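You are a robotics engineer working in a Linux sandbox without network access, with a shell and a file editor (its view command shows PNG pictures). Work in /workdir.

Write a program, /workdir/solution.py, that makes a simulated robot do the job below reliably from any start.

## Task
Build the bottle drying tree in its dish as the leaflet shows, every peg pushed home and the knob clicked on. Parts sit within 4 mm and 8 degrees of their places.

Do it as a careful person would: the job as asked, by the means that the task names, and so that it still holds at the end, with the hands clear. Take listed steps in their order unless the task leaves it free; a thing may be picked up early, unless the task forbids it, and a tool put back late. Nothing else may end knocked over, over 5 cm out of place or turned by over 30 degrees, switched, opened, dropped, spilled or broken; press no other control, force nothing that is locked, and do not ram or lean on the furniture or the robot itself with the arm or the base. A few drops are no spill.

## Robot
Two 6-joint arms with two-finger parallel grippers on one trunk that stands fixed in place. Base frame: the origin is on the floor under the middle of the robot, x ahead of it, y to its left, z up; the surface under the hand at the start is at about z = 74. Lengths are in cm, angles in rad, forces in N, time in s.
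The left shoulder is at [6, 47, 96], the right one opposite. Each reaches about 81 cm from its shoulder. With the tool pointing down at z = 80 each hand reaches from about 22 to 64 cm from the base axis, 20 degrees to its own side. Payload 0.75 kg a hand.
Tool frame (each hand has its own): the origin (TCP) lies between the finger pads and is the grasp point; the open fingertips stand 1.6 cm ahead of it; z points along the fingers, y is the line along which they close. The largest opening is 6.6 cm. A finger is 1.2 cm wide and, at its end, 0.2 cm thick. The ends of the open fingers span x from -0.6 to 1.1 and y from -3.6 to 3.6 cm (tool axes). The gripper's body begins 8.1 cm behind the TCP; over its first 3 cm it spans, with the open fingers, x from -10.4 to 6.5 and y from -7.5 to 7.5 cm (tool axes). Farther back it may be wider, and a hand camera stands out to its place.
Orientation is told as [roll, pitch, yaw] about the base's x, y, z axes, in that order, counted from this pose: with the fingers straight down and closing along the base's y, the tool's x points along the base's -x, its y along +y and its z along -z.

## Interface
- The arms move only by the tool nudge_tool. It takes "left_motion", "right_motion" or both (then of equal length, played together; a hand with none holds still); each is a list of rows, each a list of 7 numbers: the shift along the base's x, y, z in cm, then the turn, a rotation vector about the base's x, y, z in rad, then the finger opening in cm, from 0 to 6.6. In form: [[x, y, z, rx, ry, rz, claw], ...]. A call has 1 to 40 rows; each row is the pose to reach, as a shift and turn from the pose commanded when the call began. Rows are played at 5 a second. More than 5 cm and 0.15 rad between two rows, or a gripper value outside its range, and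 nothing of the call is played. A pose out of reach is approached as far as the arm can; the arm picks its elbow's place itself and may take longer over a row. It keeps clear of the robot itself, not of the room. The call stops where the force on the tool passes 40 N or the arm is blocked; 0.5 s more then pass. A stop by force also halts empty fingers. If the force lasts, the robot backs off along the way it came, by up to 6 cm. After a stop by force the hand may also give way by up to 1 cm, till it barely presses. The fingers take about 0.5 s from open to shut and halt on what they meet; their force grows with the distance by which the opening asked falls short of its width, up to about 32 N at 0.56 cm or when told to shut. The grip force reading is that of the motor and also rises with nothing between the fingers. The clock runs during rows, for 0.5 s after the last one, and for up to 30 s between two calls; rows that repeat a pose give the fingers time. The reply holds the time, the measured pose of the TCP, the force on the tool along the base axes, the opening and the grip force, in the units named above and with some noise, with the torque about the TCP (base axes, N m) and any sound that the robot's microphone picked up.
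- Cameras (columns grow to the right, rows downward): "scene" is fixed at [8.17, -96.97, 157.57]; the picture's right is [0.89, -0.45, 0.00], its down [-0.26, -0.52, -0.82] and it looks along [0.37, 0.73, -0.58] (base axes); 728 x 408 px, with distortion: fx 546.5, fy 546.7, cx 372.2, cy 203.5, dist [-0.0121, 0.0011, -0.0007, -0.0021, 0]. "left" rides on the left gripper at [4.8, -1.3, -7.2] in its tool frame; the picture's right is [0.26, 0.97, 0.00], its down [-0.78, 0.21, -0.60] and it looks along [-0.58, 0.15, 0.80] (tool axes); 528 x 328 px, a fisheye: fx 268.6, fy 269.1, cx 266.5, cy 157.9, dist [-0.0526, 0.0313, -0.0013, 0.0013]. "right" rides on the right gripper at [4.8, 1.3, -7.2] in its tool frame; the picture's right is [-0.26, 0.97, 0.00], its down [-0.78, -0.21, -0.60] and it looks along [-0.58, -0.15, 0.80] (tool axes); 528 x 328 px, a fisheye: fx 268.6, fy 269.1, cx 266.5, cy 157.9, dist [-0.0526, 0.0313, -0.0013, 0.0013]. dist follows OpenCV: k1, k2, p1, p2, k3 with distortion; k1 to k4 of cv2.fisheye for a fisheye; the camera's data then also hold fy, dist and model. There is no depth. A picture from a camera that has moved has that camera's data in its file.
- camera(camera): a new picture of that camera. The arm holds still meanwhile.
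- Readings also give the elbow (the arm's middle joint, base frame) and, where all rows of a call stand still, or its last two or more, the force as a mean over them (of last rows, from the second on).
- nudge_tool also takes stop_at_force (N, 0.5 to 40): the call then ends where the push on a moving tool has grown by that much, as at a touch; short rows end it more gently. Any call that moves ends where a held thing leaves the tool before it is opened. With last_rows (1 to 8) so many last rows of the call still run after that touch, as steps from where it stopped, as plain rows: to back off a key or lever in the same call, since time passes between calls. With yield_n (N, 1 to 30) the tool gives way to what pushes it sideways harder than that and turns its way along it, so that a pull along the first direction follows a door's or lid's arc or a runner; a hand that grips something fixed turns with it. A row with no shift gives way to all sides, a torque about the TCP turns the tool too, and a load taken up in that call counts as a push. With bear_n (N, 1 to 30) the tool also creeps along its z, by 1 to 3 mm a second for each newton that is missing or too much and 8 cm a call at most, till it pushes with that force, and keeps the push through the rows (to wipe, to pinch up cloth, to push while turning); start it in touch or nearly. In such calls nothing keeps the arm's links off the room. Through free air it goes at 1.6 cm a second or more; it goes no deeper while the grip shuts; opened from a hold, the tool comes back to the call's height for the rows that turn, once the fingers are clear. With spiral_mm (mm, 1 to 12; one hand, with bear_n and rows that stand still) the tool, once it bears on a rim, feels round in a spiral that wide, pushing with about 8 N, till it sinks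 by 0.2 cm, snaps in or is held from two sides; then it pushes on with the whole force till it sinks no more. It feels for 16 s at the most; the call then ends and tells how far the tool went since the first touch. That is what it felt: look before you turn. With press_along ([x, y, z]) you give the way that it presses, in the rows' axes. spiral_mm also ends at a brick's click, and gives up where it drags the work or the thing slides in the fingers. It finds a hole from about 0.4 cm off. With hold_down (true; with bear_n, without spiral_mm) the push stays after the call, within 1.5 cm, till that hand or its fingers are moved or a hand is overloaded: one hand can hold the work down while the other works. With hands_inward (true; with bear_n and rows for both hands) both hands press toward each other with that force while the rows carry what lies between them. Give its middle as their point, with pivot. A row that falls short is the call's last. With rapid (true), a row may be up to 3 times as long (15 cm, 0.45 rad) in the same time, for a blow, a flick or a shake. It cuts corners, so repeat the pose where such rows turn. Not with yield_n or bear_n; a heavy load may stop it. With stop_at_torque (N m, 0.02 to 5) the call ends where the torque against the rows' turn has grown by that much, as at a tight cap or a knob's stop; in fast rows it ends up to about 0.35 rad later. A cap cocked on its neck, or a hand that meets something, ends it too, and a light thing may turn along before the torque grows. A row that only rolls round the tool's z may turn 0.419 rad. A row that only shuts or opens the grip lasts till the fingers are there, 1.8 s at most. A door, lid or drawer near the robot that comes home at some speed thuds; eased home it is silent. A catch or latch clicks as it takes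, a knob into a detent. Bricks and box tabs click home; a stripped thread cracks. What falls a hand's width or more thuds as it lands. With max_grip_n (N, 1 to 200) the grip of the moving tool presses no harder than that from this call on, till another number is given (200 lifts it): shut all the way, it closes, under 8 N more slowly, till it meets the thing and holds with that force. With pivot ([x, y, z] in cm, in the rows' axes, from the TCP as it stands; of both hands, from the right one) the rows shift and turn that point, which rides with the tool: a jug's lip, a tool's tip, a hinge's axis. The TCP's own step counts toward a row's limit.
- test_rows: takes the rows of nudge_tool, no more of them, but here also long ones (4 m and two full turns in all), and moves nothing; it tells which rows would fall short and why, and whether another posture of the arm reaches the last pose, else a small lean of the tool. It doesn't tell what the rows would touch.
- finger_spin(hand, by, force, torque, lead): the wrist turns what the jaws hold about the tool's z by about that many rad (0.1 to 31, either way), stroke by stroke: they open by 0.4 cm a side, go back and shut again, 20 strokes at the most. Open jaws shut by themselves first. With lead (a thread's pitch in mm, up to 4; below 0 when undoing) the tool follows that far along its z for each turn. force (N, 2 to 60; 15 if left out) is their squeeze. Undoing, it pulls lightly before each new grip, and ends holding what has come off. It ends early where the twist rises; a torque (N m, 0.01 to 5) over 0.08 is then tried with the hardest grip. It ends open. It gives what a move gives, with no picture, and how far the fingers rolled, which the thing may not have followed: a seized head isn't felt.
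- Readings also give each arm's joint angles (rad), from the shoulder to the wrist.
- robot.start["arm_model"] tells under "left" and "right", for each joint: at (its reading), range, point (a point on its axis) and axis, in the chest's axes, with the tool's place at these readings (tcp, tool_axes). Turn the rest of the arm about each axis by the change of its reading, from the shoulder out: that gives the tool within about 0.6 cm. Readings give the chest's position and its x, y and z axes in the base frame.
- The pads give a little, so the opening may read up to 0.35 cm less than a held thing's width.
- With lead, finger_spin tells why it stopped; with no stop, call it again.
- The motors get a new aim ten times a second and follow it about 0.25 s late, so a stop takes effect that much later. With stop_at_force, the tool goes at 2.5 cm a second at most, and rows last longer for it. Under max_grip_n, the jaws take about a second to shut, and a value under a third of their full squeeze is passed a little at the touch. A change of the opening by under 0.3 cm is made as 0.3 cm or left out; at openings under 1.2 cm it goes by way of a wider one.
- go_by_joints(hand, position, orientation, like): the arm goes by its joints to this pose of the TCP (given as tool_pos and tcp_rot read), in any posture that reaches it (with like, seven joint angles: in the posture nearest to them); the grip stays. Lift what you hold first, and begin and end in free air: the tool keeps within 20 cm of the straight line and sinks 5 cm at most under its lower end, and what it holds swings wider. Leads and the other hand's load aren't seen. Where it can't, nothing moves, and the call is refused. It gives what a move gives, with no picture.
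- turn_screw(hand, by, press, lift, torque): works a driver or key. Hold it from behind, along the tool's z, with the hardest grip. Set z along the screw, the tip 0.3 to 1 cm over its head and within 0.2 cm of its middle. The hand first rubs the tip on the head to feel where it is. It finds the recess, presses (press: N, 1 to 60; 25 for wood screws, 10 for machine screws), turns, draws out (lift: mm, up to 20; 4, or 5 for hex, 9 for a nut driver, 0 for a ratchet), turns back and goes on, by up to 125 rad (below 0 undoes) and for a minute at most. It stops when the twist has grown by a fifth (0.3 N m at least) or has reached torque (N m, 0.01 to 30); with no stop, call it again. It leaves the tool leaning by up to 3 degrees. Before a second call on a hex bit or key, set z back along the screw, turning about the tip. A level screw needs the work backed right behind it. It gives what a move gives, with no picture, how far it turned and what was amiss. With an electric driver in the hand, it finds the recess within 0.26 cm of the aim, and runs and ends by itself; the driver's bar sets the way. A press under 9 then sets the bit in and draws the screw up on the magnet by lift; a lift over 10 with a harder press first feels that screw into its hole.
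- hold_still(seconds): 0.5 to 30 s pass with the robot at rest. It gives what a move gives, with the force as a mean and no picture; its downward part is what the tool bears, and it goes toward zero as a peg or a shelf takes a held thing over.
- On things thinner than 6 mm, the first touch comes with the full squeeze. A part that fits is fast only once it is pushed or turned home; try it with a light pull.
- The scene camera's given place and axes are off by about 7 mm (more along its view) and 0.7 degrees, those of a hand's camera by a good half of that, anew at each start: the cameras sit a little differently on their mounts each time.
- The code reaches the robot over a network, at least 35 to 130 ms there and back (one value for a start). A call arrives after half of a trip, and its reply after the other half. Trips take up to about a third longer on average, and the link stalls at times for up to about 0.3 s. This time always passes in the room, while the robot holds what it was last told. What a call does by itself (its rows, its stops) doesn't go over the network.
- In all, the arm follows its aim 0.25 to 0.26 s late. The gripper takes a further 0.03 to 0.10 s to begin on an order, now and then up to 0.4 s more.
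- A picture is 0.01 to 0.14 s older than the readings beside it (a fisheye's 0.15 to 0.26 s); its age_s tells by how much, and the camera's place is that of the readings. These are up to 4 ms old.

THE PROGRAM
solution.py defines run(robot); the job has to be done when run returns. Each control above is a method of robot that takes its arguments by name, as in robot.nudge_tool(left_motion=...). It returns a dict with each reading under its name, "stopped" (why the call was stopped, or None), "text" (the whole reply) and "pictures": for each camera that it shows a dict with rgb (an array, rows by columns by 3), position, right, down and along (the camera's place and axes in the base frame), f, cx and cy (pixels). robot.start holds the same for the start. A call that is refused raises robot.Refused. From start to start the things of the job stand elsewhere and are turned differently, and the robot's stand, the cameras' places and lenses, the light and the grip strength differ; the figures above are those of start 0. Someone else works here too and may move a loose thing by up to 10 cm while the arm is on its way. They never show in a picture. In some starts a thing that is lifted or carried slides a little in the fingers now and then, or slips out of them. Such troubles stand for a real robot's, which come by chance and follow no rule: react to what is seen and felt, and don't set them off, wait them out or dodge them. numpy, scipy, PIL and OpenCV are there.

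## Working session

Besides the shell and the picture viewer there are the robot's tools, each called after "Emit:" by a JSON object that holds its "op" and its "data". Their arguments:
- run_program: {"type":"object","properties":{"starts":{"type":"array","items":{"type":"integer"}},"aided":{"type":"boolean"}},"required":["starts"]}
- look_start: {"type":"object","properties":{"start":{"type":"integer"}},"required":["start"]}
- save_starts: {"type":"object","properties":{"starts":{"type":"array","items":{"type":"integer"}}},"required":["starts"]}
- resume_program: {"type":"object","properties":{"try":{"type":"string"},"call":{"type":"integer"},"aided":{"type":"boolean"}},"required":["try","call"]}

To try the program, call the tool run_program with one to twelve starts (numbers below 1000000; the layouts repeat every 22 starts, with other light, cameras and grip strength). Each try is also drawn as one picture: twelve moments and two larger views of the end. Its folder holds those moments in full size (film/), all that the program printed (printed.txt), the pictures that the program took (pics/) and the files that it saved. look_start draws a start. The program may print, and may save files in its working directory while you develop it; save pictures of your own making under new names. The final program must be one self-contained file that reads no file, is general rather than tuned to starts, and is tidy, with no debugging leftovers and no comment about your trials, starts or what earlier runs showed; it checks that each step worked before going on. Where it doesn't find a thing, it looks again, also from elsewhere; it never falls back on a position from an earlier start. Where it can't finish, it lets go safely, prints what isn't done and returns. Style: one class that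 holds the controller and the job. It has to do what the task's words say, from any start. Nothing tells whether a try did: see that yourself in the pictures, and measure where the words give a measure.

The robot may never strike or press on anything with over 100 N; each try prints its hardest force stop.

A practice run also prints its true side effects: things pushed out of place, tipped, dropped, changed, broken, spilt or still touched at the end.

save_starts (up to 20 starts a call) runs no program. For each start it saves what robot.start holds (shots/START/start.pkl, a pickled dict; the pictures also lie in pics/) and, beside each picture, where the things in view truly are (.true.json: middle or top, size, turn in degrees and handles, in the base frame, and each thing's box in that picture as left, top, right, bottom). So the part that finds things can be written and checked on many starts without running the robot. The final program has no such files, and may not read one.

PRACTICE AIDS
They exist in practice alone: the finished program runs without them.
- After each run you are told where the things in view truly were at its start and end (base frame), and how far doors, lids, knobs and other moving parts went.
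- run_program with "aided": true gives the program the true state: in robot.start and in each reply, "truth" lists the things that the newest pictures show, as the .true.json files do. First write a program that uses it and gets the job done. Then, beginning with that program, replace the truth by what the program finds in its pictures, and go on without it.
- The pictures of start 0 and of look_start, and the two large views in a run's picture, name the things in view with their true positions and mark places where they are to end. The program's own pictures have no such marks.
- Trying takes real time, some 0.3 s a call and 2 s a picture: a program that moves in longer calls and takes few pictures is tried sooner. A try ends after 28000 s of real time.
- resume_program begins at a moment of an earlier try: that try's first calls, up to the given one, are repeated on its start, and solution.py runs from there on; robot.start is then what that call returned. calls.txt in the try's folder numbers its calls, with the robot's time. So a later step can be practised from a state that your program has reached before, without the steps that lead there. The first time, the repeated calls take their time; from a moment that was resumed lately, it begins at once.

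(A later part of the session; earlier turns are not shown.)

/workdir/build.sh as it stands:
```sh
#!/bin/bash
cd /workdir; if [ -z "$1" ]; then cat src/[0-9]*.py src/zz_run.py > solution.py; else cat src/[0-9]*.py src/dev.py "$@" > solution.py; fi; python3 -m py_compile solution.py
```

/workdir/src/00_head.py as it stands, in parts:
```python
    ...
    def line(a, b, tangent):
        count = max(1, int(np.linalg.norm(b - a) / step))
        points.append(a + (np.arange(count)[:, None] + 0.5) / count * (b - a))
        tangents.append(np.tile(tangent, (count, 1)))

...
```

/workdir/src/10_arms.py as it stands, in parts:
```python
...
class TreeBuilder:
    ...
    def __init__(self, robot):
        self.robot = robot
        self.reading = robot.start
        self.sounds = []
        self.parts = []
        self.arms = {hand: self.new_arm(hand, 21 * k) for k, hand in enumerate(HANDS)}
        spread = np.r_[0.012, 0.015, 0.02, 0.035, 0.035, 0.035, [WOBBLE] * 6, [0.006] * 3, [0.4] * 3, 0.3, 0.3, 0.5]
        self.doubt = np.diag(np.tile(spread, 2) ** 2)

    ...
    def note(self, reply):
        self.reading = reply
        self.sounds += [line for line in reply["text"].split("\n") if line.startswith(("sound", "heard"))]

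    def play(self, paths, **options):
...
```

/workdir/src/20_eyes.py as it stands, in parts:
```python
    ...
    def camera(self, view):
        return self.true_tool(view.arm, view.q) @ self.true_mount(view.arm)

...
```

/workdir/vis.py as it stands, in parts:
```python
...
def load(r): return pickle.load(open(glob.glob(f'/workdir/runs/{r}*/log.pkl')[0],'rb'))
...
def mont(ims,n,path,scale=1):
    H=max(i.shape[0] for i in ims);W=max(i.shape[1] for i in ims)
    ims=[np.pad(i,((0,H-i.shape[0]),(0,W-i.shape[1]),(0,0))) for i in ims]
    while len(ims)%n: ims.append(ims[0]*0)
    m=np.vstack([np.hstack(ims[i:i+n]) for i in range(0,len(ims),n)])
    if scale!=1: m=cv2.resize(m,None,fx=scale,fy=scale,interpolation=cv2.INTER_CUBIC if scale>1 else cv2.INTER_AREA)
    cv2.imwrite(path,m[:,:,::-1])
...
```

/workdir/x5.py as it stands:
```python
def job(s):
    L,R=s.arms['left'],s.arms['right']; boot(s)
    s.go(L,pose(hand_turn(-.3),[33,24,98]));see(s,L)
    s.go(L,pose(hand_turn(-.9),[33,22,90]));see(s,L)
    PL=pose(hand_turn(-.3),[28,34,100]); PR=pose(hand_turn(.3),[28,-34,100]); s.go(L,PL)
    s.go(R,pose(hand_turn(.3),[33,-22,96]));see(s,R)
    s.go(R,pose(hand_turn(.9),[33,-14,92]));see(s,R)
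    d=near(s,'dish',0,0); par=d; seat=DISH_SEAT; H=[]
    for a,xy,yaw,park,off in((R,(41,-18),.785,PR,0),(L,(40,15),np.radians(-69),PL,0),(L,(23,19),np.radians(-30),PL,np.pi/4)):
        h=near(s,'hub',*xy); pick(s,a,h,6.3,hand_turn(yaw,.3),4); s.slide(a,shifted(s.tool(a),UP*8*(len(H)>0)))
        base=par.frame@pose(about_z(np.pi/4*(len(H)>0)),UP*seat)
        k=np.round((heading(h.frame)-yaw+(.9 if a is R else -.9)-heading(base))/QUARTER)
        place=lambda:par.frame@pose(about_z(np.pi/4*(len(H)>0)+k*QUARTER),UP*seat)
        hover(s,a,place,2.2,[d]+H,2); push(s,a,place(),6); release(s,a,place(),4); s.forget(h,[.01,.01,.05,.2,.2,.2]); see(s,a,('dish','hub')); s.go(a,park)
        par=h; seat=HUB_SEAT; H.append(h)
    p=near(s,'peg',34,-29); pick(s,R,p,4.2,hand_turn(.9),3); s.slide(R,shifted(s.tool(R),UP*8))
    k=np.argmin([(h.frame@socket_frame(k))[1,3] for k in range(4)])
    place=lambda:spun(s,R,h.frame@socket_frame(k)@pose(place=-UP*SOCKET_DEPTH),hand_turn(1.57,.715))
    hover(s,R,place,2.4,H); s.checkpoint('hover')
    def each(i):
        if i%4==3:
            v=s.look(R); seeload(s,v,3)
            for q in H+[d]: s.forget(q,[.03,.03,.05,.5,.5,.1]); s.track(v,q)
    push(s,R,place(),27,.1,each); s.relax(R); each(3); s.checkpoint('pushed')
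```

```bash
cd /workdir; cat runs/011*/dev.txt | grep -v "track . peg" | cut -c1-180 | tail -n +8
```

```text
[19 24]   track r hub 78 True n 520 sh 0.86 su 1.7 [ 41.51 -18.5   75.  ] yaw -90.1 tilt 0.1 d [0. 0. 0.]
[24 36] miss [ 0.   -0.   -0.    0.03  0.16  0.1 ]
[25 36]   track r hub 78 True n 606 sh 0.77 su 1.2 [ 41.51 -18.5   75.  ] yaw -90.1 tilt 0.1 d [-0. -0. -0.]
[26 38] gripped right [ 41.58 -18.6   82.17] lag [-1. -5. -1.  1. -2. -2.] F [0.4, -0.2, 5.5] w 1.49 33.2
[27 38]   load n 440 sh 0.46 su 46.7 [1.34 0.09 6.76] [-14.66   0.48 -55.39] tw [ 0.6  -2.04  0.19 -0.57  0.03 -0.03]
[29 42] lifted right [ 41.41 -18.7   94.27] lag [  0. -28. -19.  -0.  -6.   6.] F [-0.8, -0.3, -1.5] w 1.49 32.5
[30 42]   load n 424 sh 0.77 su 101.8 [ 1.28 -0.    7.03] [-16.06   0.25 -55.  ] tw [-0.3  -0.59 -2.05 -0.63 -0.06  0.24]
[34 47]   load n 416 sh 0.80 su 108.9 [ 1.27 -0.03  7.06] [-16.13   0.52 -54.98] tw [-0.1  -0.51 -2.3  -0.64 -0.08  0.27]
[34 47]   track r dish 42 True n 230 sh 0.92 su 1.0 [37.   -0.99 74.99] yaw -90.0 tilt 0.0 d [ 0.    0.01 -0.  ]
[34 47]   hover miss [-0.01 -0.    0.21] [-0.18 -0.29 -1.23]
[38 54]   load n 417 sh 0.78 su 108.1 [ 1.28 -0.03  7.05] [-16.22   0.53 -54.95] tw [-0.06 -0.44 -2.18 -0.63 -0.08  0.26]
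[38 54]   track r dish 42 True n 224 sh 0.92 su 2.2 [37.   -0.98 74.99] yaw -90.1 tilt 0.0 d [-0.    0.01 -0.  ]
[38 54]   hover miss [ 0.09 -0.07 -0.14] [-0.05  0.02 -0.05]
[39 55] F=0 rel [ 0.01 -0.03  1.86] [-0.15 -0.17  0.13] lag [ 4. -7. -6. -6. -3.  9.] F [0.5, -0.6, -0.3] 1.49
[40 56] F=0 rel [-0.08  0.02  1.64] [-0.03 -0.05  0.24] lag [ 4. -6. -4. -5. -4. 11.] F [-0.5, -0.1, 2.3] 1.49
[41 58] F=0 rel [-0.02  0.02  1.24] [-0.14 -0.18  0.12] lag [ 4. -9. -3. -5. -4.  9.] F [0.1, 0.3, 1.2] 1.49
[42 59] F=0 rel [-0.03  0.03  0.8 ] [-0.1  -0.14  0.11] lag [ 4. -9. -5. -5. -1.  9.] F [1.6, 0.1, 0.6] 1.49
[43 60] F=0 rel [-0.02  0.06  0.42] [-0.14 -0.18  0.22] lag [ 5. -9. -2. -6. -4. 12.] F [0.1, 0.3, 0.8] 1.49
[44 61] F=0 rel [-0.01  0.06  0.3 ] [-0.01 -0.06  0.21] lag [ 5. -3. -5. -5. -5. 12.] F [-0.3, -1.0, 8.1] 1.49
[45 62] F=3 rel [-0.02  0.07  0.29] [ 0.15 -0.07  0.05] lag [ 3.  6. -1.  1. -4.  5.] F [-1.9, -4.2, 12.1] 1.49
[46 63] F=6 rel [-0.01  0.08  0.28] [0.27 0.05 0.16] lag [ 3. 14. -1.  3.  4.  7.] F [-1.1, -2.2, 15.2] 1.49
[47 65] relaxed rel [0.08 0.01 0.36] [ 0.02 -0.26  0.22] lag [ -2. -17. -16.  -4.  -4.   3.] F [-1.2, -1.8, -1.3] 1.49
[50 68]   track r dish 42 True n 267 sh 0.95 su 0.8 [37.   -0.98 74.99] yaw -90.1 tilt 0.1 d [0. 0. 0.]
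[50 68]   track r hub 78 True n 475 sh 0.84 su 1.3 [37.   -1.05 77.74] yaw -90.1 tilt 0.3 d [-0.01 -0.07  0.15]
[54 76]   track l hub 48 True n 367 sh 0.80 su 2.0 [39.55 15.23 74.99] yaw -113.7 tilt 0.1 d [-0.   -0.01 -0.  ]
[59 85]   track l hub 48 True n 491 sh 0.81 su 2.1 [39.55 15.23 74.99] yaw -113.6 tilt 0.1 d [-0. -0.  0.]
[64 97] miss [ 0.    0.    0.    0.04 -0.11 -0.05]
[65 97]   track l hub 48 True n 570 sh 0.75 su 2.5 [39.55 15.23 74.99] yaw -113.5 tilt 0.1 d [ 0. -0. -0.]
[66 98] gripped left [39.48 15.21 82.24] lag [ 6. -4. -1.  4. -4. -3.] F [-0.3, 0.1, 5.0] w 1.5 32.8
[67 98]   load n 415 sh 0.79 su 64.8 [ 1.57 -0.01  7.04] [-16.79  -0.08 -54.78] tw [-0.51 -0.11 -1.24 -0.46 -0.07  0.19]
[69 103] lifted left [39.27 15.18 94.24] lag [  3. -32. -19.  -2.  -2.   9.] F [-0.6, 0.0, -2.6] w 1.49 33.1
[70 103]   load n 415 sh 0.80 su 74.8 [ 1.55 -0.02  7.1 ] [-16.77   0.03 -54.79] tw [-0.32 -0.14 -1.01 -0.49 -0.08  0.26]
[74 108]   load n 414 sh 0.72 su 64.3 [1.53 0.   7.06] [-16.37  -0.11 -54.91] tw [-0.35 -0.55 -0.64 -0.51 -0.07  0.21]
[74 108]   track l dish 42 True n 138 sh 0.79 su 3.3 [36.98 -0.99 74.99] yaw -90.1 tilt 0.1 d [-0.02 -0.   -0.  ]
[74 108]   track l hub 78 True n 108 sh 0.69 su 2.9 [37.04 -1.03 77.64] yaw -90.1 tilt 0.3 d [ 0.05  0.03 -0.1 ]
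[74 108]   hover miss [0.65 0.63 0.15] [ 0.13 -0.22 -1.52]
[79 118]   load n 412 sh 0.72 su 66.6 [1.57 0.   7.06] [-16.76  -0.11 -54.79] tw [-0.4  -0.18 -0.76 -0.47 -0.06  0.22]
[79 118]   track l dish 42 True n 130 sh 0.93 su 4.2 [36.99 -0.99 74.99] yaw -90.1 tilt 0.1 d [ 0.  0. -0.]
[79 118]   track l hub 78 True n 93 sh 0.75 su 1.1 [37.04 -1.03 77.65] yaw -90.1 tilt 0.3 d [ 0.01  0.   -0.01]
[79 118]   hover miss [-0.27  0.21 -0.33] [-0.02 -0.18 -0.09]
[80 120] F=0 rel [0.03 0.07 1.98] [-0.04  0.02 -0.29] lag [ -5. -15.   4.   5.  -9.  -4.] F [1.4, -2.4, 1.7] 1.49
[81 121] F=0 rel [-0.    0.1   1.78] [ 0.07  0.06 -0.13] lag [ -5. -13.   4.   7.  -8.  -7.] F [-0.2, -0.8, 1.2] 1.49
[82 122] F=3 rel [-0.07 -0.19  1.03] [-0.44  0.11 -0.13] lag [-5. -7. -7.  3.  0. -5.] F [0.9, -0.7, 1.5] 1.49
[83 123] F=3 rel [-0.12 -0.22  0.34] [-0.37  0.2  -0.07] lag [ -5.  -4. -10.   5.   1.  -6.] F [0.7, -2.3, 1.9] 1.49
[84 124] F=3 rel [-0.04 -0.01  0.24] [-0.04 -0.03 -0.04] lag [-4. -2.  5.  2. -9. -8.] F [-0.2, -0.1, 7.4] 1.49
[85 126] F=6 rel [0.03 0.1  0.23] [ 0.24 -0.22  0.1 ] lag [-4.  7.  8. -3. -2. -8.] F [-0.8, 0.1, 11.7] 1.49
[86 127] relaxed rel [ 0.02 -0.02  0.31] [-0.07 -0.23  0.03] lag [  1. -22. -11.   3.  -7.  -2.] F [-3.0, 4.0, -2.7] 1.49
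[89 132]   track l dish 42 True n 153 sh 0.99 su 0.7 [36.99 -0.99 74.99] yaw -90.1 tilt 0.1 d [-0. -0. -0.]
[89 132]   track l hub 48 True n 439 sh 0.74 su 0.6 [36.97 -0.97 83.04] yaw -135.4 tilt 0.4 d [-0.07  0.09  0.02]
[89 132]   track l hub 78 False n 12 sh 0.75 su 1.3 [37.04 -1.04 77.65] yaw -90.1 tilt 0.3 d [0. 0. 0.]
[93 139]   track l hub 108 True n 368 sh 0.75 su 3.2 [23.45 18.9  75.  ] yaw 14.5 tilt 0.0 d [0.01 0.01 0.  ]
[98 147]   track l hub 108 True n 506 sh 0.73 su 1.4 [23.46 18.9  75.  ] yaw 14.5 tilt 0.0 d [0. 0. 0.]
[103 158] miss [-0.   -0.   -0.    0.01 -0.12  0.09]
[104 158]   track l hub 108 True n 580 sh 0.70 su 4.7 [23.46 18.9  75.  ] yaw 14.6 tilt 0.1 d [0. 0. 0.]
[105 159] gripped left [23.56 18.9  82.23] lag [ -7.   1.  -4.  10.   5. -12.] F [-0.4, -0.5, 9.1] w 1.5 33.2
[106 159]   load n 422 sh 0.35 su 57.1 [ 1.49 -0.27  6.67] [-15.61  -0.33 -55.13] tw [-0.32 -1.19 -0.01 -0.53 -0.18 -0.06]
[108 164] lifted left [23.51 19.12 94.44] lag [ -2. -18. -24.   7.   0. -16.] F [-0.2, -0.3, -3.0] w 1.5 32.9
[109 164]   load n 412 sh 0.34 su 62.5 [ 1.46 -0.37  6.71] [-15.53   2.36 -55.11] tw [ 2.59 -1.28  0.41 -0.55 -0.27 -0.02]
[113 171]   load n 422 sh 0.31 su 41.2 [ 1.61 -0.34  6.55] [-16.01   0.72 -55.01] tw [ 0.5  -0.77 -0.95 -0.41 -0.24 -0.18]
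[113 171]   track l dish 42 False n 158 sh 0.53 su 2.9 [36.99 -1.   74.99] yaw -90.1 tilt 0.1 d [0. 0. 0.]
[113 171]   track l hub 48 True n 84 sh 0.74 su 1.3 [36.95 -1.01 83.01] yaw -135.4 tilt 0.4 d [-0.01 -0.02 -0.02]
[113 171]   hover miss [-1.82  0.58 -1.61] [-0.07 -0.25 -1.25]
[118 180]   load n 443 sh 0.27 su 17.7 [ 1.83 -0.38  6.72] [-15.61  -0.09 -55.13] tw [ 0.22 -1.18  0.96 -0.18 -0.28 -0.01]
[118 180]   track l dish 42 False n 158 sh 0.53 su 1.8 [36.99 -1.   74.99] yaw -90.1 tilt 0.1 d [0. 0. 0.]
[118 180]   track l hub 48 True n 56 sh 0.80 su 1.2 [36.95 -1.02 83.  ] yaw -135.4 tilt 0.3 d [-0.   -0.01 -0.01]
[118 180]   hover miss [-0.43  0.79  1.89] [ 0.07 -0.06  0.19]
[119 182] F=0 rel [-0.06 -0.04  2.01] [-0.13 -0.43 -0.17] lag [-9. -3. -4.  1. -3.  5.] F [-2.2, 1.9, 3.8] 1.5
[120 183] F=3 rel [ 0.03 -0.18  2.01] [-0.68 -0.39  0.13] lag [-7.  5. -3. -2.  9.  1.] F [0.5, -1.3, 9.7] 1.5
[121 184] F=6 rel [ 0.01 -0.1   2.  ] [-0.38 -0.2   0.2 ] lag [-6.  8. 10.  0.  0.  1.] F [-2.9, 4.1, 11.3] 1.5
[122 186] relaxed rel [ 0.01 -0.09  2.02] [-0.34 -0.16  0.2 ] lag [  1. -23.  -9.  -2.  -1.   0.] F [-1.9, 2.5, -1.1] 1.5
[123 187]   !! None {'heard': 'thud'}
[125 189]   track l hub 108 False n 368 sh 0.37 su 12.0 [36.93 -1.04 88.38] yaw -0.4 tilt 0.3 d [0. 0. 0.]
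[139 216] miss [ 0.   -0.    0.    0.02 -0.03  0.01]
[141 217] gripped right [ 34.62 -29.29  79.99] lag [ 2. -8.  4.  6. -3. -6.] F [0.7, 0.0, 2.6] w 1.04 32.7
[142 217]   load n 158 sh 0.85 su 2.2 [ 0.14 -0.06  4.98] [  0.64   0.55 -57.29] tw [ 0.64 -0.56 -0.02 -0.09 -0.   -0.01]
[144 221] lifted right [ 34.38 -29.39  92.25] lag [  2. -21. -21.   2.  -1.   2.] F [0.3, -0.2, -2.1] w 1.04 33.3
[145 221]   load n 87 sh 0.86 su 3.8 [ 0.11 -0.07  5.04] [  0.8    0.64 -57.29] tw [ 0.73 -0.72 -0.02 -0.12 -0.01  0.05]
[149 228]   load n 89 sh 0.79 su 1.5 [ 0.17 -0.01  4.98] [  0.2    0.13 -57.3 ] tw [ 0.22 -0.12 -0.06 -0.06  0.04 -0.01]
[149 228]   track r hub 48 True n 207 sh 0.92 su 2.9 [36.96 -1.01 82.99] yaw -135.2 tilt 0.4 d [ 0.01  0.01 -0.  ]
[149 228]   track r hub 108 False n 220 sh 0.37 su 0.5 [36.93 -1.04 88.38] yaw -0.4 tilt 0.3 d [0. 0. 0.]
[149 228]   hover miss [ 0.78  0.01 -0.44] [ 0.04  0.01 -1.16]
[154 236]   load n 87 sh 0.83 su 2.2 [ 0.15 -0.01  4.95] [  0.31   0.08 -57.3 ] tw [ 0.15 -0.33 -0.07 -0.09  0.05 -0.04]
[154 236]   track r hub 48 True n 223 sh 0.86 su 0.9 [36.97 -1.02 82.98] yaw -135.1 tilt 0.4 d [ 0.01 -0.   -0.01]
[154 236]   track r hub 108 False n 232 sh 0.40 su 3.2 [36.93 -1.04 88.38] yaw -0.4 tilt 0.3 d [0. 0. 0.]
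[154 236]   hover miss [-0.32  0.21 -0.23] [ 0.15 -0.08 -0.08]
[157 240]   load n 88 sh 0.82 su 2.1 [ 0.14 -0.01  4.99] [  0.49   0.14 -57.3 ] tw [ 0.2  -0.53 -0.05 -0.1   0.05 -0.  ]
[157 240]   track r hub 78 False n 18 sh 0.78 su 3.3 [37.05 -1.05 77.65] yaw -90.1 tilt 0.4 d [0. 0. 0.]
[157 240]   track r hub 48 True n 228 sh 0.89 su 0.4 [36.97 -1.02 82.97] yaw -135.1 tilt 0.4 d [ 0.   -0.   -0.01]
[157 240]   track r hub 108 False n 208 sh 0.45 su 1.3 [36.93 -1.04 88.38] yaw -0.4 tilt 0.3 d [0. 0. 0.]
[157 240]   hover miss [ 0.02 -0.4   0.03] [ 0.03  0.04 -0.11]
[157 240] checkpoint hover
[158 242] F=0 rel [-0.02  0.1   2.12] [ 0.17 -0.14  0.06] lag [  4.  -6. -13.  10.  -7. -12.] F [-3.7, -2.8, -0.4] 1.04
[159 243] F=0 rel [0.   0.05 1.75] [ 0.2  -0.22  0.32] lag [  4.  -4. -16.  11.  -5.  -8.] F [-2.0, -1.9, 0.1] 1.04
[160 244] F=0 rel [ 0.08 -0.1   1.34] [-0.06 -0.33  0.15] lag [  4.  -5. -18.  15.  -7. -13.] F [-3.1, -3.0, 0.4] 1.04
[161 245] F=0 rel [ 0.09 -0.07  0.87] [-0.06 -0.33  0.14] lag [  3.  -7. -16.  15.  -7. -13.] F [-2.3, -3.3, 0.5] 1.04
[162 245]   load n 55 sh 0.75 su 1.3 [ 0.08 -0.02  4.97] [  1.31   0.18 -57.28] tw [ 0.25 -1.37  0.03 -0.16  0.04 -0.02]
[162 245]   track r hub 78 False n 27 sh 0.81 su 0.9 [37.05 -1.04 77.65] yaw -90.1 tilt 0.4 d [0. 0. 0.]
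[162 245]   track r hub 48 True n 249 sh 0.90 su 0.0 [36.98 -0.99 82.97] yaw -134.9 tilt 0.6 d [0.01 0.03 0.  ]
[162 245]   track r hub 108 True n 181 sh 0.61 su 0.9 [36.99 -1.05 88.35] yaw -1.3 tilt 1.5 d [ 0.07 -0.01 -0.02]
[162 245]   track r dish 42 True n 59 sh 0.76 su 0.5 [37.12 -1.14 74.99] yaw -90.2 tilt 1.1 d [ 0.11 -0.14  0.  ]
[163 247] F=0 rel [0.1  0.09 0.37] [0.57 0.38 0.08] lag [  5. -11. -12.  11.  -7.  -9.] F [-3.1, -3.1, 0.4] 1.04
[164 248] F=0 rel [ 0.07  0.05 -0.09] [0.66 0.31 0.08] lag [  4.  -8. -16.  12.  -4. -10.] F [-2.7, -2.6, 0.6] 1.04
[165 249] F=0 rel [ 0.01  0.01 -0.54] [0.44 0.33 0.16] lag [  3.  -8. -13.  16.  -9. -13.] F [-3.9, -3.0, 0.1] 1.04
[166 250] F=0 rel [-0.01  0.02 -1.  ] [0.53 0.26 0.16] lag [  2.  -7. -14.  17.  -7. -15.] F [-3.8, -4.0, -0.4] 1.04
[167 250]   load n 84 sh 0.51 su 5.4 [ 0.63 -0.02  5.05] [ -0.68   0.53 -57.29] tw [ 0.6   0.61 -0.09  0.39  0.04  0.06]
[167 250]   track r hub 78 False n 32 sh 0.94 su 0.7 [37.05 -1.04 77.65] yaw -90.1 tilt 0.4 d [0. 0. 0.]
[167 250]   track r hub 48 True n 286 sh 0.88 su 0.2 [36.94 -1.   83.  ] yaw -134.7 tilt 0.8 d [-0.04 -0.02  0.02]
[167 250]   track r hub 108 False n 118 sh 0.47 su 2.8 [36.99 -1.05 88.35] yaw -1.3 tilt 1.5 d [0. 0. 0.]
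[167 250]   track r dish 42 True n 55 sh 0.75 su 0.4 [37.05 -1.14 74.96] yaw -90.2 tilt 0.9 d [-0.07  0.01 -0.03]
[168 252] F=0 rel [ 0.43 -0.33 -1.58] [-0.44 -1.52  0.27] lag [  2.  -9. -14.  17.  -6. -15.] F [-1.3, -3.7, 0.3] 1.04
[170 253]   load n 99 sh 0.57 su 11.1 [ 0.69 -0.14  5.41] [  0.12  -0.29 -57.3 ] tw [-0.22 -0.19  0.1   0.45 -0.08  0.41]
[170 253]   track r hub 78 False n 25 sh 0.64 su 0.4 [37.05 -1.04 77.65] yaw -90.1 tilt 0.4 d [0. 0. 0.]
[170 253]   track r hub 48 True n 229 sh 0.84 su 1.3 [36.93 -0.95 83.05] yaw -134.9 tilt 1.1 d [-0.01  0.04  0.04]
[170 253]   track r hub 108 True n 150 sh 0.57 su 2.0 [36.87 -0.84 88.44] yaw -1.2 tilt 2.2 d [-0.11  0.21  0.1 ]
[170 253]   track r dish 42 True n 53 sh 0.79 su 0.5 [36.99 -1.23 74.91] yaw -90.2 tilt 1.0 d [-0.04 -0.03 -0.04]
[170 253] checkpoint pushed
```

```bash
cd /workdir; cat > ov.py <<'E'
import sys,glob,cv2,vis,pickle
r=glob.glob(f'/workdir/runs/{sys.argv[1]}*')[0]; ims=[]; L=None
for n in sys.argv[3:]:
    im=cv2.imread(f'{r}/ov/{int(n):04d}.jpg')
    if im is None:
        L=L or pickle.load(open(r+'/log.pkl','rb')); o=[o for m,c,k,o in L if m==int(n)][0]; im=cv2.resize(list(o['pictures'].values())[0]['rgb'][::-1,::-1,::-1],None,fx=2,fy=2)
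    if sys.argv[2]=='c': im=im[220:,300:760]
    im=im.copy(); cv2.putText(im,n,(8,28),0,1,(0,255,255),2); ims.append(im[...,::-1])
vis.mont(ims,4 if sys.argv[2]=='c' else min(len(ims),2 if len(ims)<5 else 3),'v/a.png',1 if sys.argv[2]=='c' else (.8 if len(ims)<5 else .55))
E
python3 ov.py 011 c 25 27 30 38 104 106 149 157
```

```text
(no output)
```

View /workdir/v/a.png

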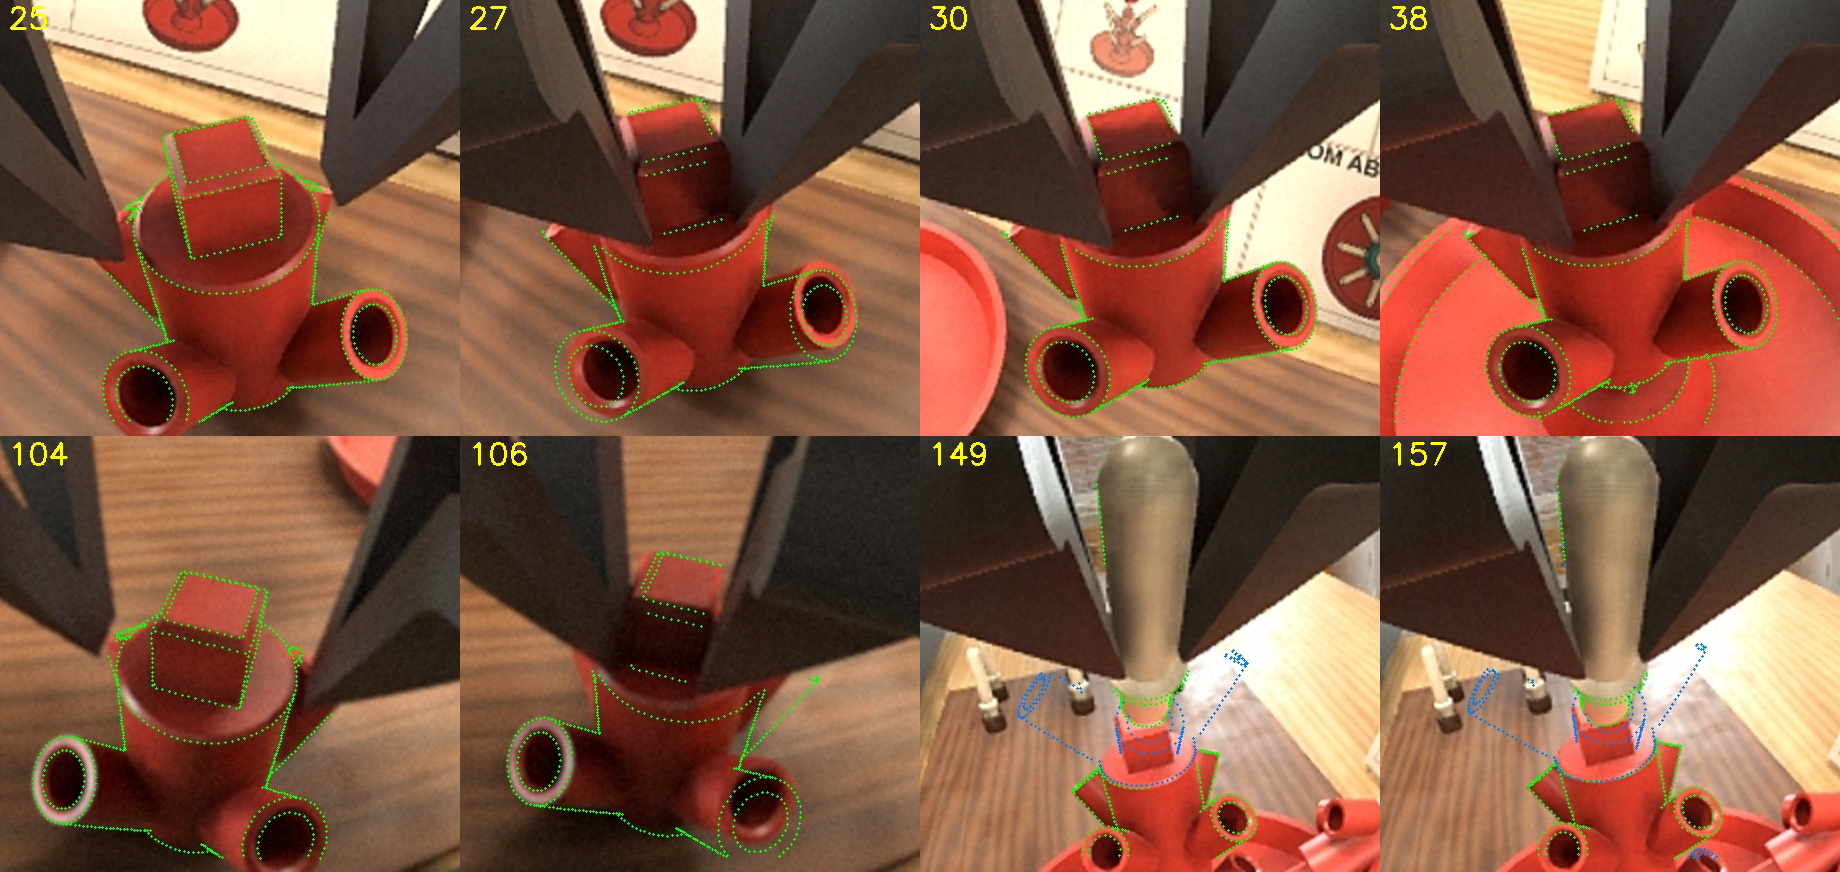

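```bash
cd /workdir; sed -n 22,30p runs/011*/calls.txt | cut -c1-200; cat > solution.py <<'E'
import pickle
def run(robot):
    ims=[];out=open('dev.txt','w')
    for w,f in((4,200),(3,200),(2.2,200),(1.8,200),(1.5,200),(1.2,200),(0,200)):
        r=robot.nudge_tool(right_motion=[[0,0,0,0,0,0,w]]*2,max_grip_n=f)
        print(w,r['right_width'],r['right_grasp_force'],r['right_tool_pos'],r['right_wrist_force'],file=out)
        ims.append(robot.camera(camera='right')['pictures']['right']['rgb'])
    pickle.dump(ims,open('ims.pkl','wb')); out.close()
E
```

```text
22 31.7 s nudge_tool
23 34.1 s nudge_tool
24 36.1 s nudge_tool
25 36.4 s camera
26 37.6 s nudge_tool
27 37.7 s camera
28 40.0 s nudge_tool
29 42.3 s nudge_tool
30 42.4 s camera
```

Emit:
{"op": "resume_program", "data": {"try": "runs/011_start13", "call": 25}}

```text
start 13: the program ran to its end; ended at 45 s after 14 calls; force stops 0; side effects: tree hub2 is still touched; picture: runs/012_start13/film.png
truly, at the start (base frame, cm): bottle tree dish middle [37.0, -1.0, 77.1], turned -90.0 degrees; bottle tree hub middle [39.6, 15.2, 78.5], turned -114.0 degrees; bottle peg middle [26.0, 27.5, 79.1], turned -90.0 degrees; bottle peg middle [34.5, 27.5, 79.1], turned -90.0 degrees; bottle peg middle [43.0, 27.5, 79.1], turned -90.0 degrees; bottle peg middle [26.0, 33.5, 79.1], turned -90.0 degrees; bottle tree hub middle [41.5, -18.5, 78.5], turned -90.0 degrees; bottle peg middle [34.5, 33.5, 79.1], turned -90.0 degrees; bottle peg middle [43.0, 33.5, 79.1], turned -90.0 degrees; bottle peg middle [26.0, -29.5, 79.1], turned -90.0 degrees; bottle peg middle [34.5, -29.5, 79.1], turned -90.0 degrees; bottle tree hub middle [23.4, 18.9, 78.5], turned 15.0 degrees; bottle peg middle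 [43.0, -29.5, 79.1], turned -90.0 degrees; bottle peg middle [26.0, -35.5, 79.1], turned -90.0 degrees; bottle peg middle [34.5, -35.5, 79.1], turned -90.0 degrees; bottle peg middle [43.0, -35.5, 79.1], turned -90.0 degrees
truly, at the end (base frame, cm): bottle tree dish middle [37.0, -1.0, 77.1], turned -90.0 degrees; bottle tree hub middle [39.6, 15.2, 78.5], turned -114.0 degrees; bottle peg middle [26.0, 27.5, 79.1], turned -90.0 degrees; bottle peg middle [34.5, 27.5, 79.1], turned -90.0 degrees; bottle peg middle [26.0, 33.5, 79.1], turned -90.0 degrees; bottle tree hub middle [42.1, -18.0, 78.5], turned -90.0 degrees; bottle peg middle [34.5, 33.5, 79.1], turned -90.0 degrees; bottle peg middle [43.0, 33.5, 79.1], turned -90.0 degrees; bottle peg middle [26.0, -29.5, 79.1], turned -90.0 degrees; bottle peg middle [34.5, -29.5, 79.1], turned -90.0 degrees; bottle tree hub middle [23.4, 18.9, 78.5], turned 15.0 degrees; bottle peg middle [43.0, -29.5, 79.1], turned -90.0 degrees; bottle peg middle [26.0, -35.5, 79.1], turned -90.0 degrees; bottle peg middle [34.5, -35.5, 79.1], turned -90.0 degrees; bottle peg middle [43.0, -35.5, 79.1], turned -90.0 degrees; teal stopper cup middle [28.1, -17.9, 77.4], turned -26.0 degrees
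```

```bash
cd /workdir; cat runs/012*/dev.txt; python3 -c "
import pickle,vis,glob
ims=pickle.load(open(glob.glob('runs/012*/ims.pkl')[0],'rb'))
vis.mont([i[::-1,::-1][110:,150:380] for i in ims],4,'v/a.png',2)"
```

```text
4 4.0 0.0 [41.36, -18.43, 82.12] [0.2, 0.9, 0.3]
3 2.88 1.8 [41.45, -18.38, 82.14] [-0.5, -0.5, 4.3]
2.2 2.21 1.0 [41.49, -18.38, 82.27] [-0.1, 0.9, 4.9]
1.8 1.84 1.2 [41.44, -18.4, 82.28] [-0.8, -0.3, 5.1]
1.5 1.5 33.0 [41.48, -18.38, 82.29] [-0.1, -0.6, 5.8]
1.2 1.52 17.1 [41.47, -18.39, 82.29] [-0.8, 0.1, 4.0]
0 1.49 33.2 [41.46, -18.4, 82.29] [0.3, 0.1, 4.9]
```

View /workdir/v/a.png

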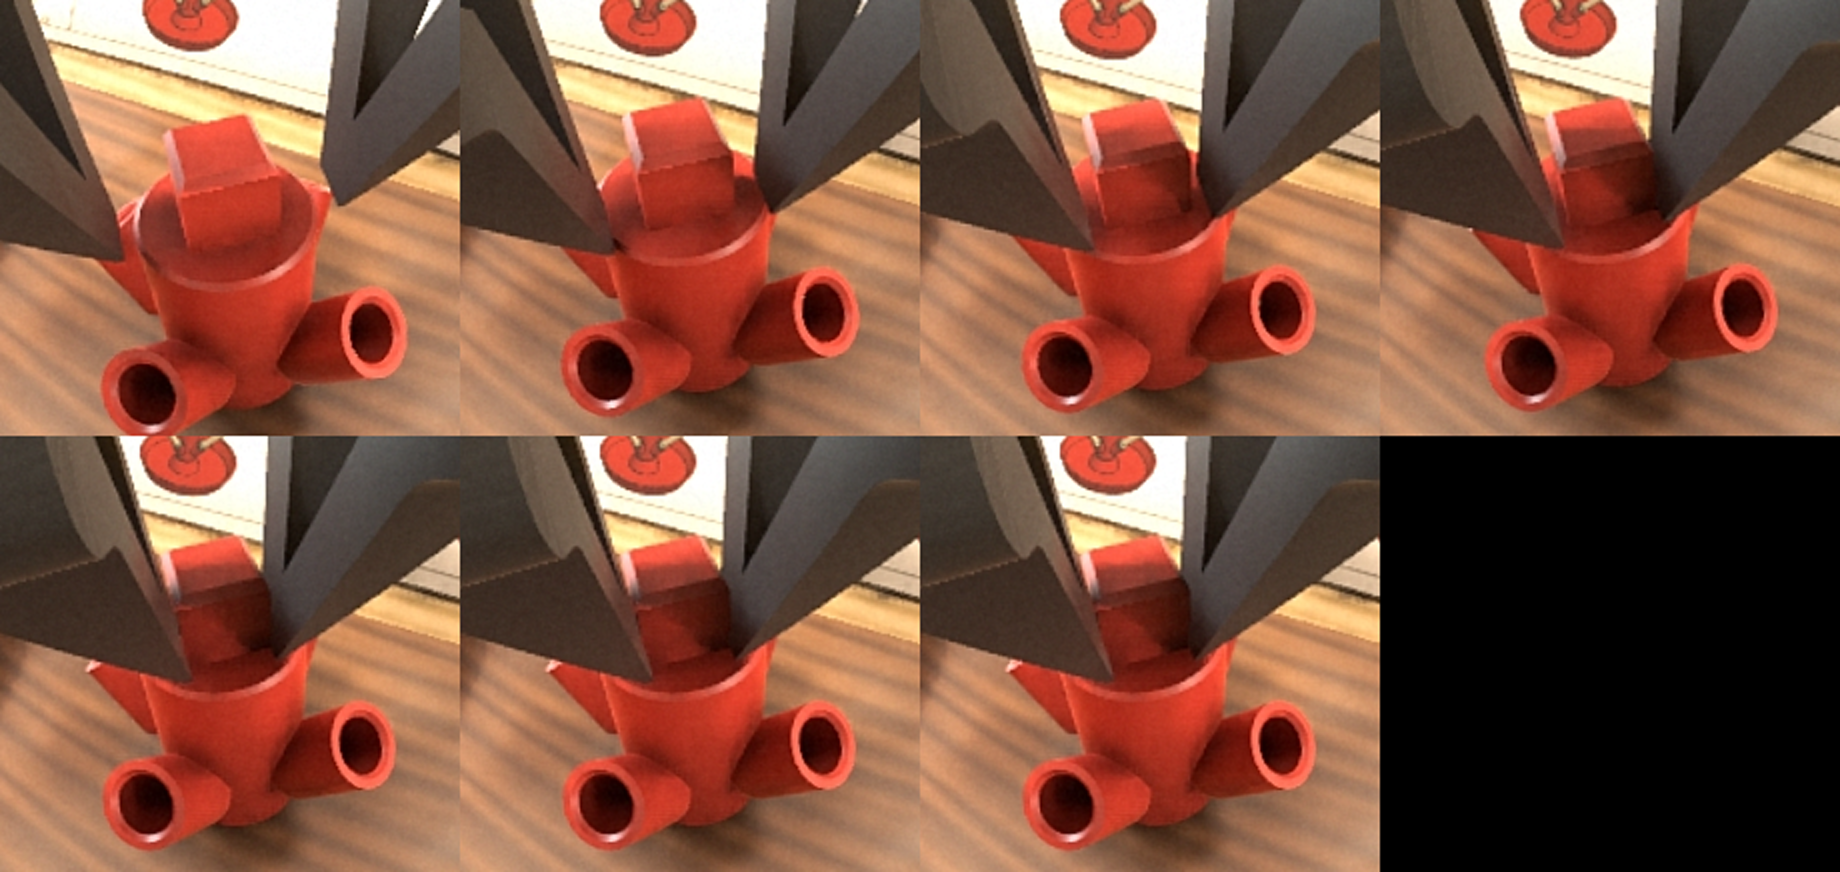

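```bash
cd /workdir
sed -i 's/pick(s,a,h,6.3,hand_turn(yaw,.3),4)/pick(s,a,h,6.65,hand_turn(yaw,.3),3)/; s/release(s,a,place(),4)/release(s,a,place(),3)/' x5.py
python3 - <<'E'
p='/workdir/src/10_arms.py'; s=open(p).read()
s=s.replace('''self.sounds += [line for line in reply["text"].split("\\n") if line.startswith(("sound", "heard"))]''','''self.heard += str(reply.get("heard", ""))''').replace("self.sounds = []",'self.heard = ""')
open(p,'w').write(s)
E
./build.sh xl.py x5.py
```

```text
(no output)
```

Emit:
{"op": "run_program", "data": {"starts": [13], "aided": true}}

```text
start 13: the program ran to its end; ended at 251 s after 177 calls; force stops 0; side effects: tree peg8 is still touched; picture: runs/013_start13/film.png
truly, at the start (base frame, cm): bottle tree dish middle [37.0, -1.0, 77.1], turned -90.0 degrees; bottle tree hub middle [39.6, 15.2, 78.5], turned -114.0 degrees; bottle peg middle [26.0, 27.5, 79.1], turned -90.0 degrees; bottle peg middle [34.5, 27.5, 79.1], turned -90.0 degrees; bottle peg middle [43.0, 27.5, 79.1], turned -90.0 degrees; bottle peg middle [26.0, 33.5, 79.1], turned -90.0 degrees; bottle tree hub middle [41.5, -18.5, 78.5], turned -90.0 degrees; bottle peg middle [34.5, 33.5, 79.1], turned -90.0 degrees; bottle peg middle [43.0, 33.5, 79.1], turned -90.0 degrees; bottle peg middle [26.0, -29.5, 79.1], turned -90.0 degrees; bottle peg middle [34.5, -29.5, 79.1], turned -90.0 degrees; bottle tree hub middle [23.4, 18.9, 78.5], turned 15.0 degrees; bottle peg middle [43.0, -29.5, 79.1], turned -90.0 degrees; bottle peg middle [26.0, -35.5, 79.1], turned -90.0 degrees; bottle peg middle [34.5, -35.5, 79.1], turned -90.0 degrees; bottle peg middle [43.0, -35.5, 79.1], turned -90.0 degrees
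truly, at the end (base frame, cm): bottle tree dish middle [37.0, -1.0, 77.1], turned -90.0 degrees; bottle tree hub middle [36.9, 0.6, 86.8], turned -136.0 degrees; bottle peg middle [26.0, 27.5, 79.1], turned -90.0 degrees; bottle peg middle [34.5, 27.5, 79.1], turned -90.0 degrees; bottle peg middle [43.0, 27.5, 79.1], turned -90.0 degrees; bottle peg middle [26.0, 33.5, 79.1], turned -90.0 degrees; bottle tree hub middle [37.0, -0.4, 81.4], turned -90.0 degrees; bottle peg middle [34.5, 33.5, 79.1], turned -90.0 degrees; bottle peg middle [43.0, 33.5, 79.1], turned -90.0 degrees; bottle peg middle [26.0, -29.5, 79.1], turned -90.0 degrees; bottle peg middle [36.9, -4.6, 94.6], turned -33.0 degrees; bottle tree hub middle [36.9, 1.3, 92.3], turned 0.0 degrees; bottle peg middle [43.0, -29.5, 79.1], turned -90.0 degrees; bottle peg middle [26.0, -35.5, 79.1], turned -90.0 degrees; bottle peg middle [34.5, -35.5, 79.1], turned -90.0 degrees; bottle peg middle [43.0, -35.5, 79.1], turned -90.0 degrees
```

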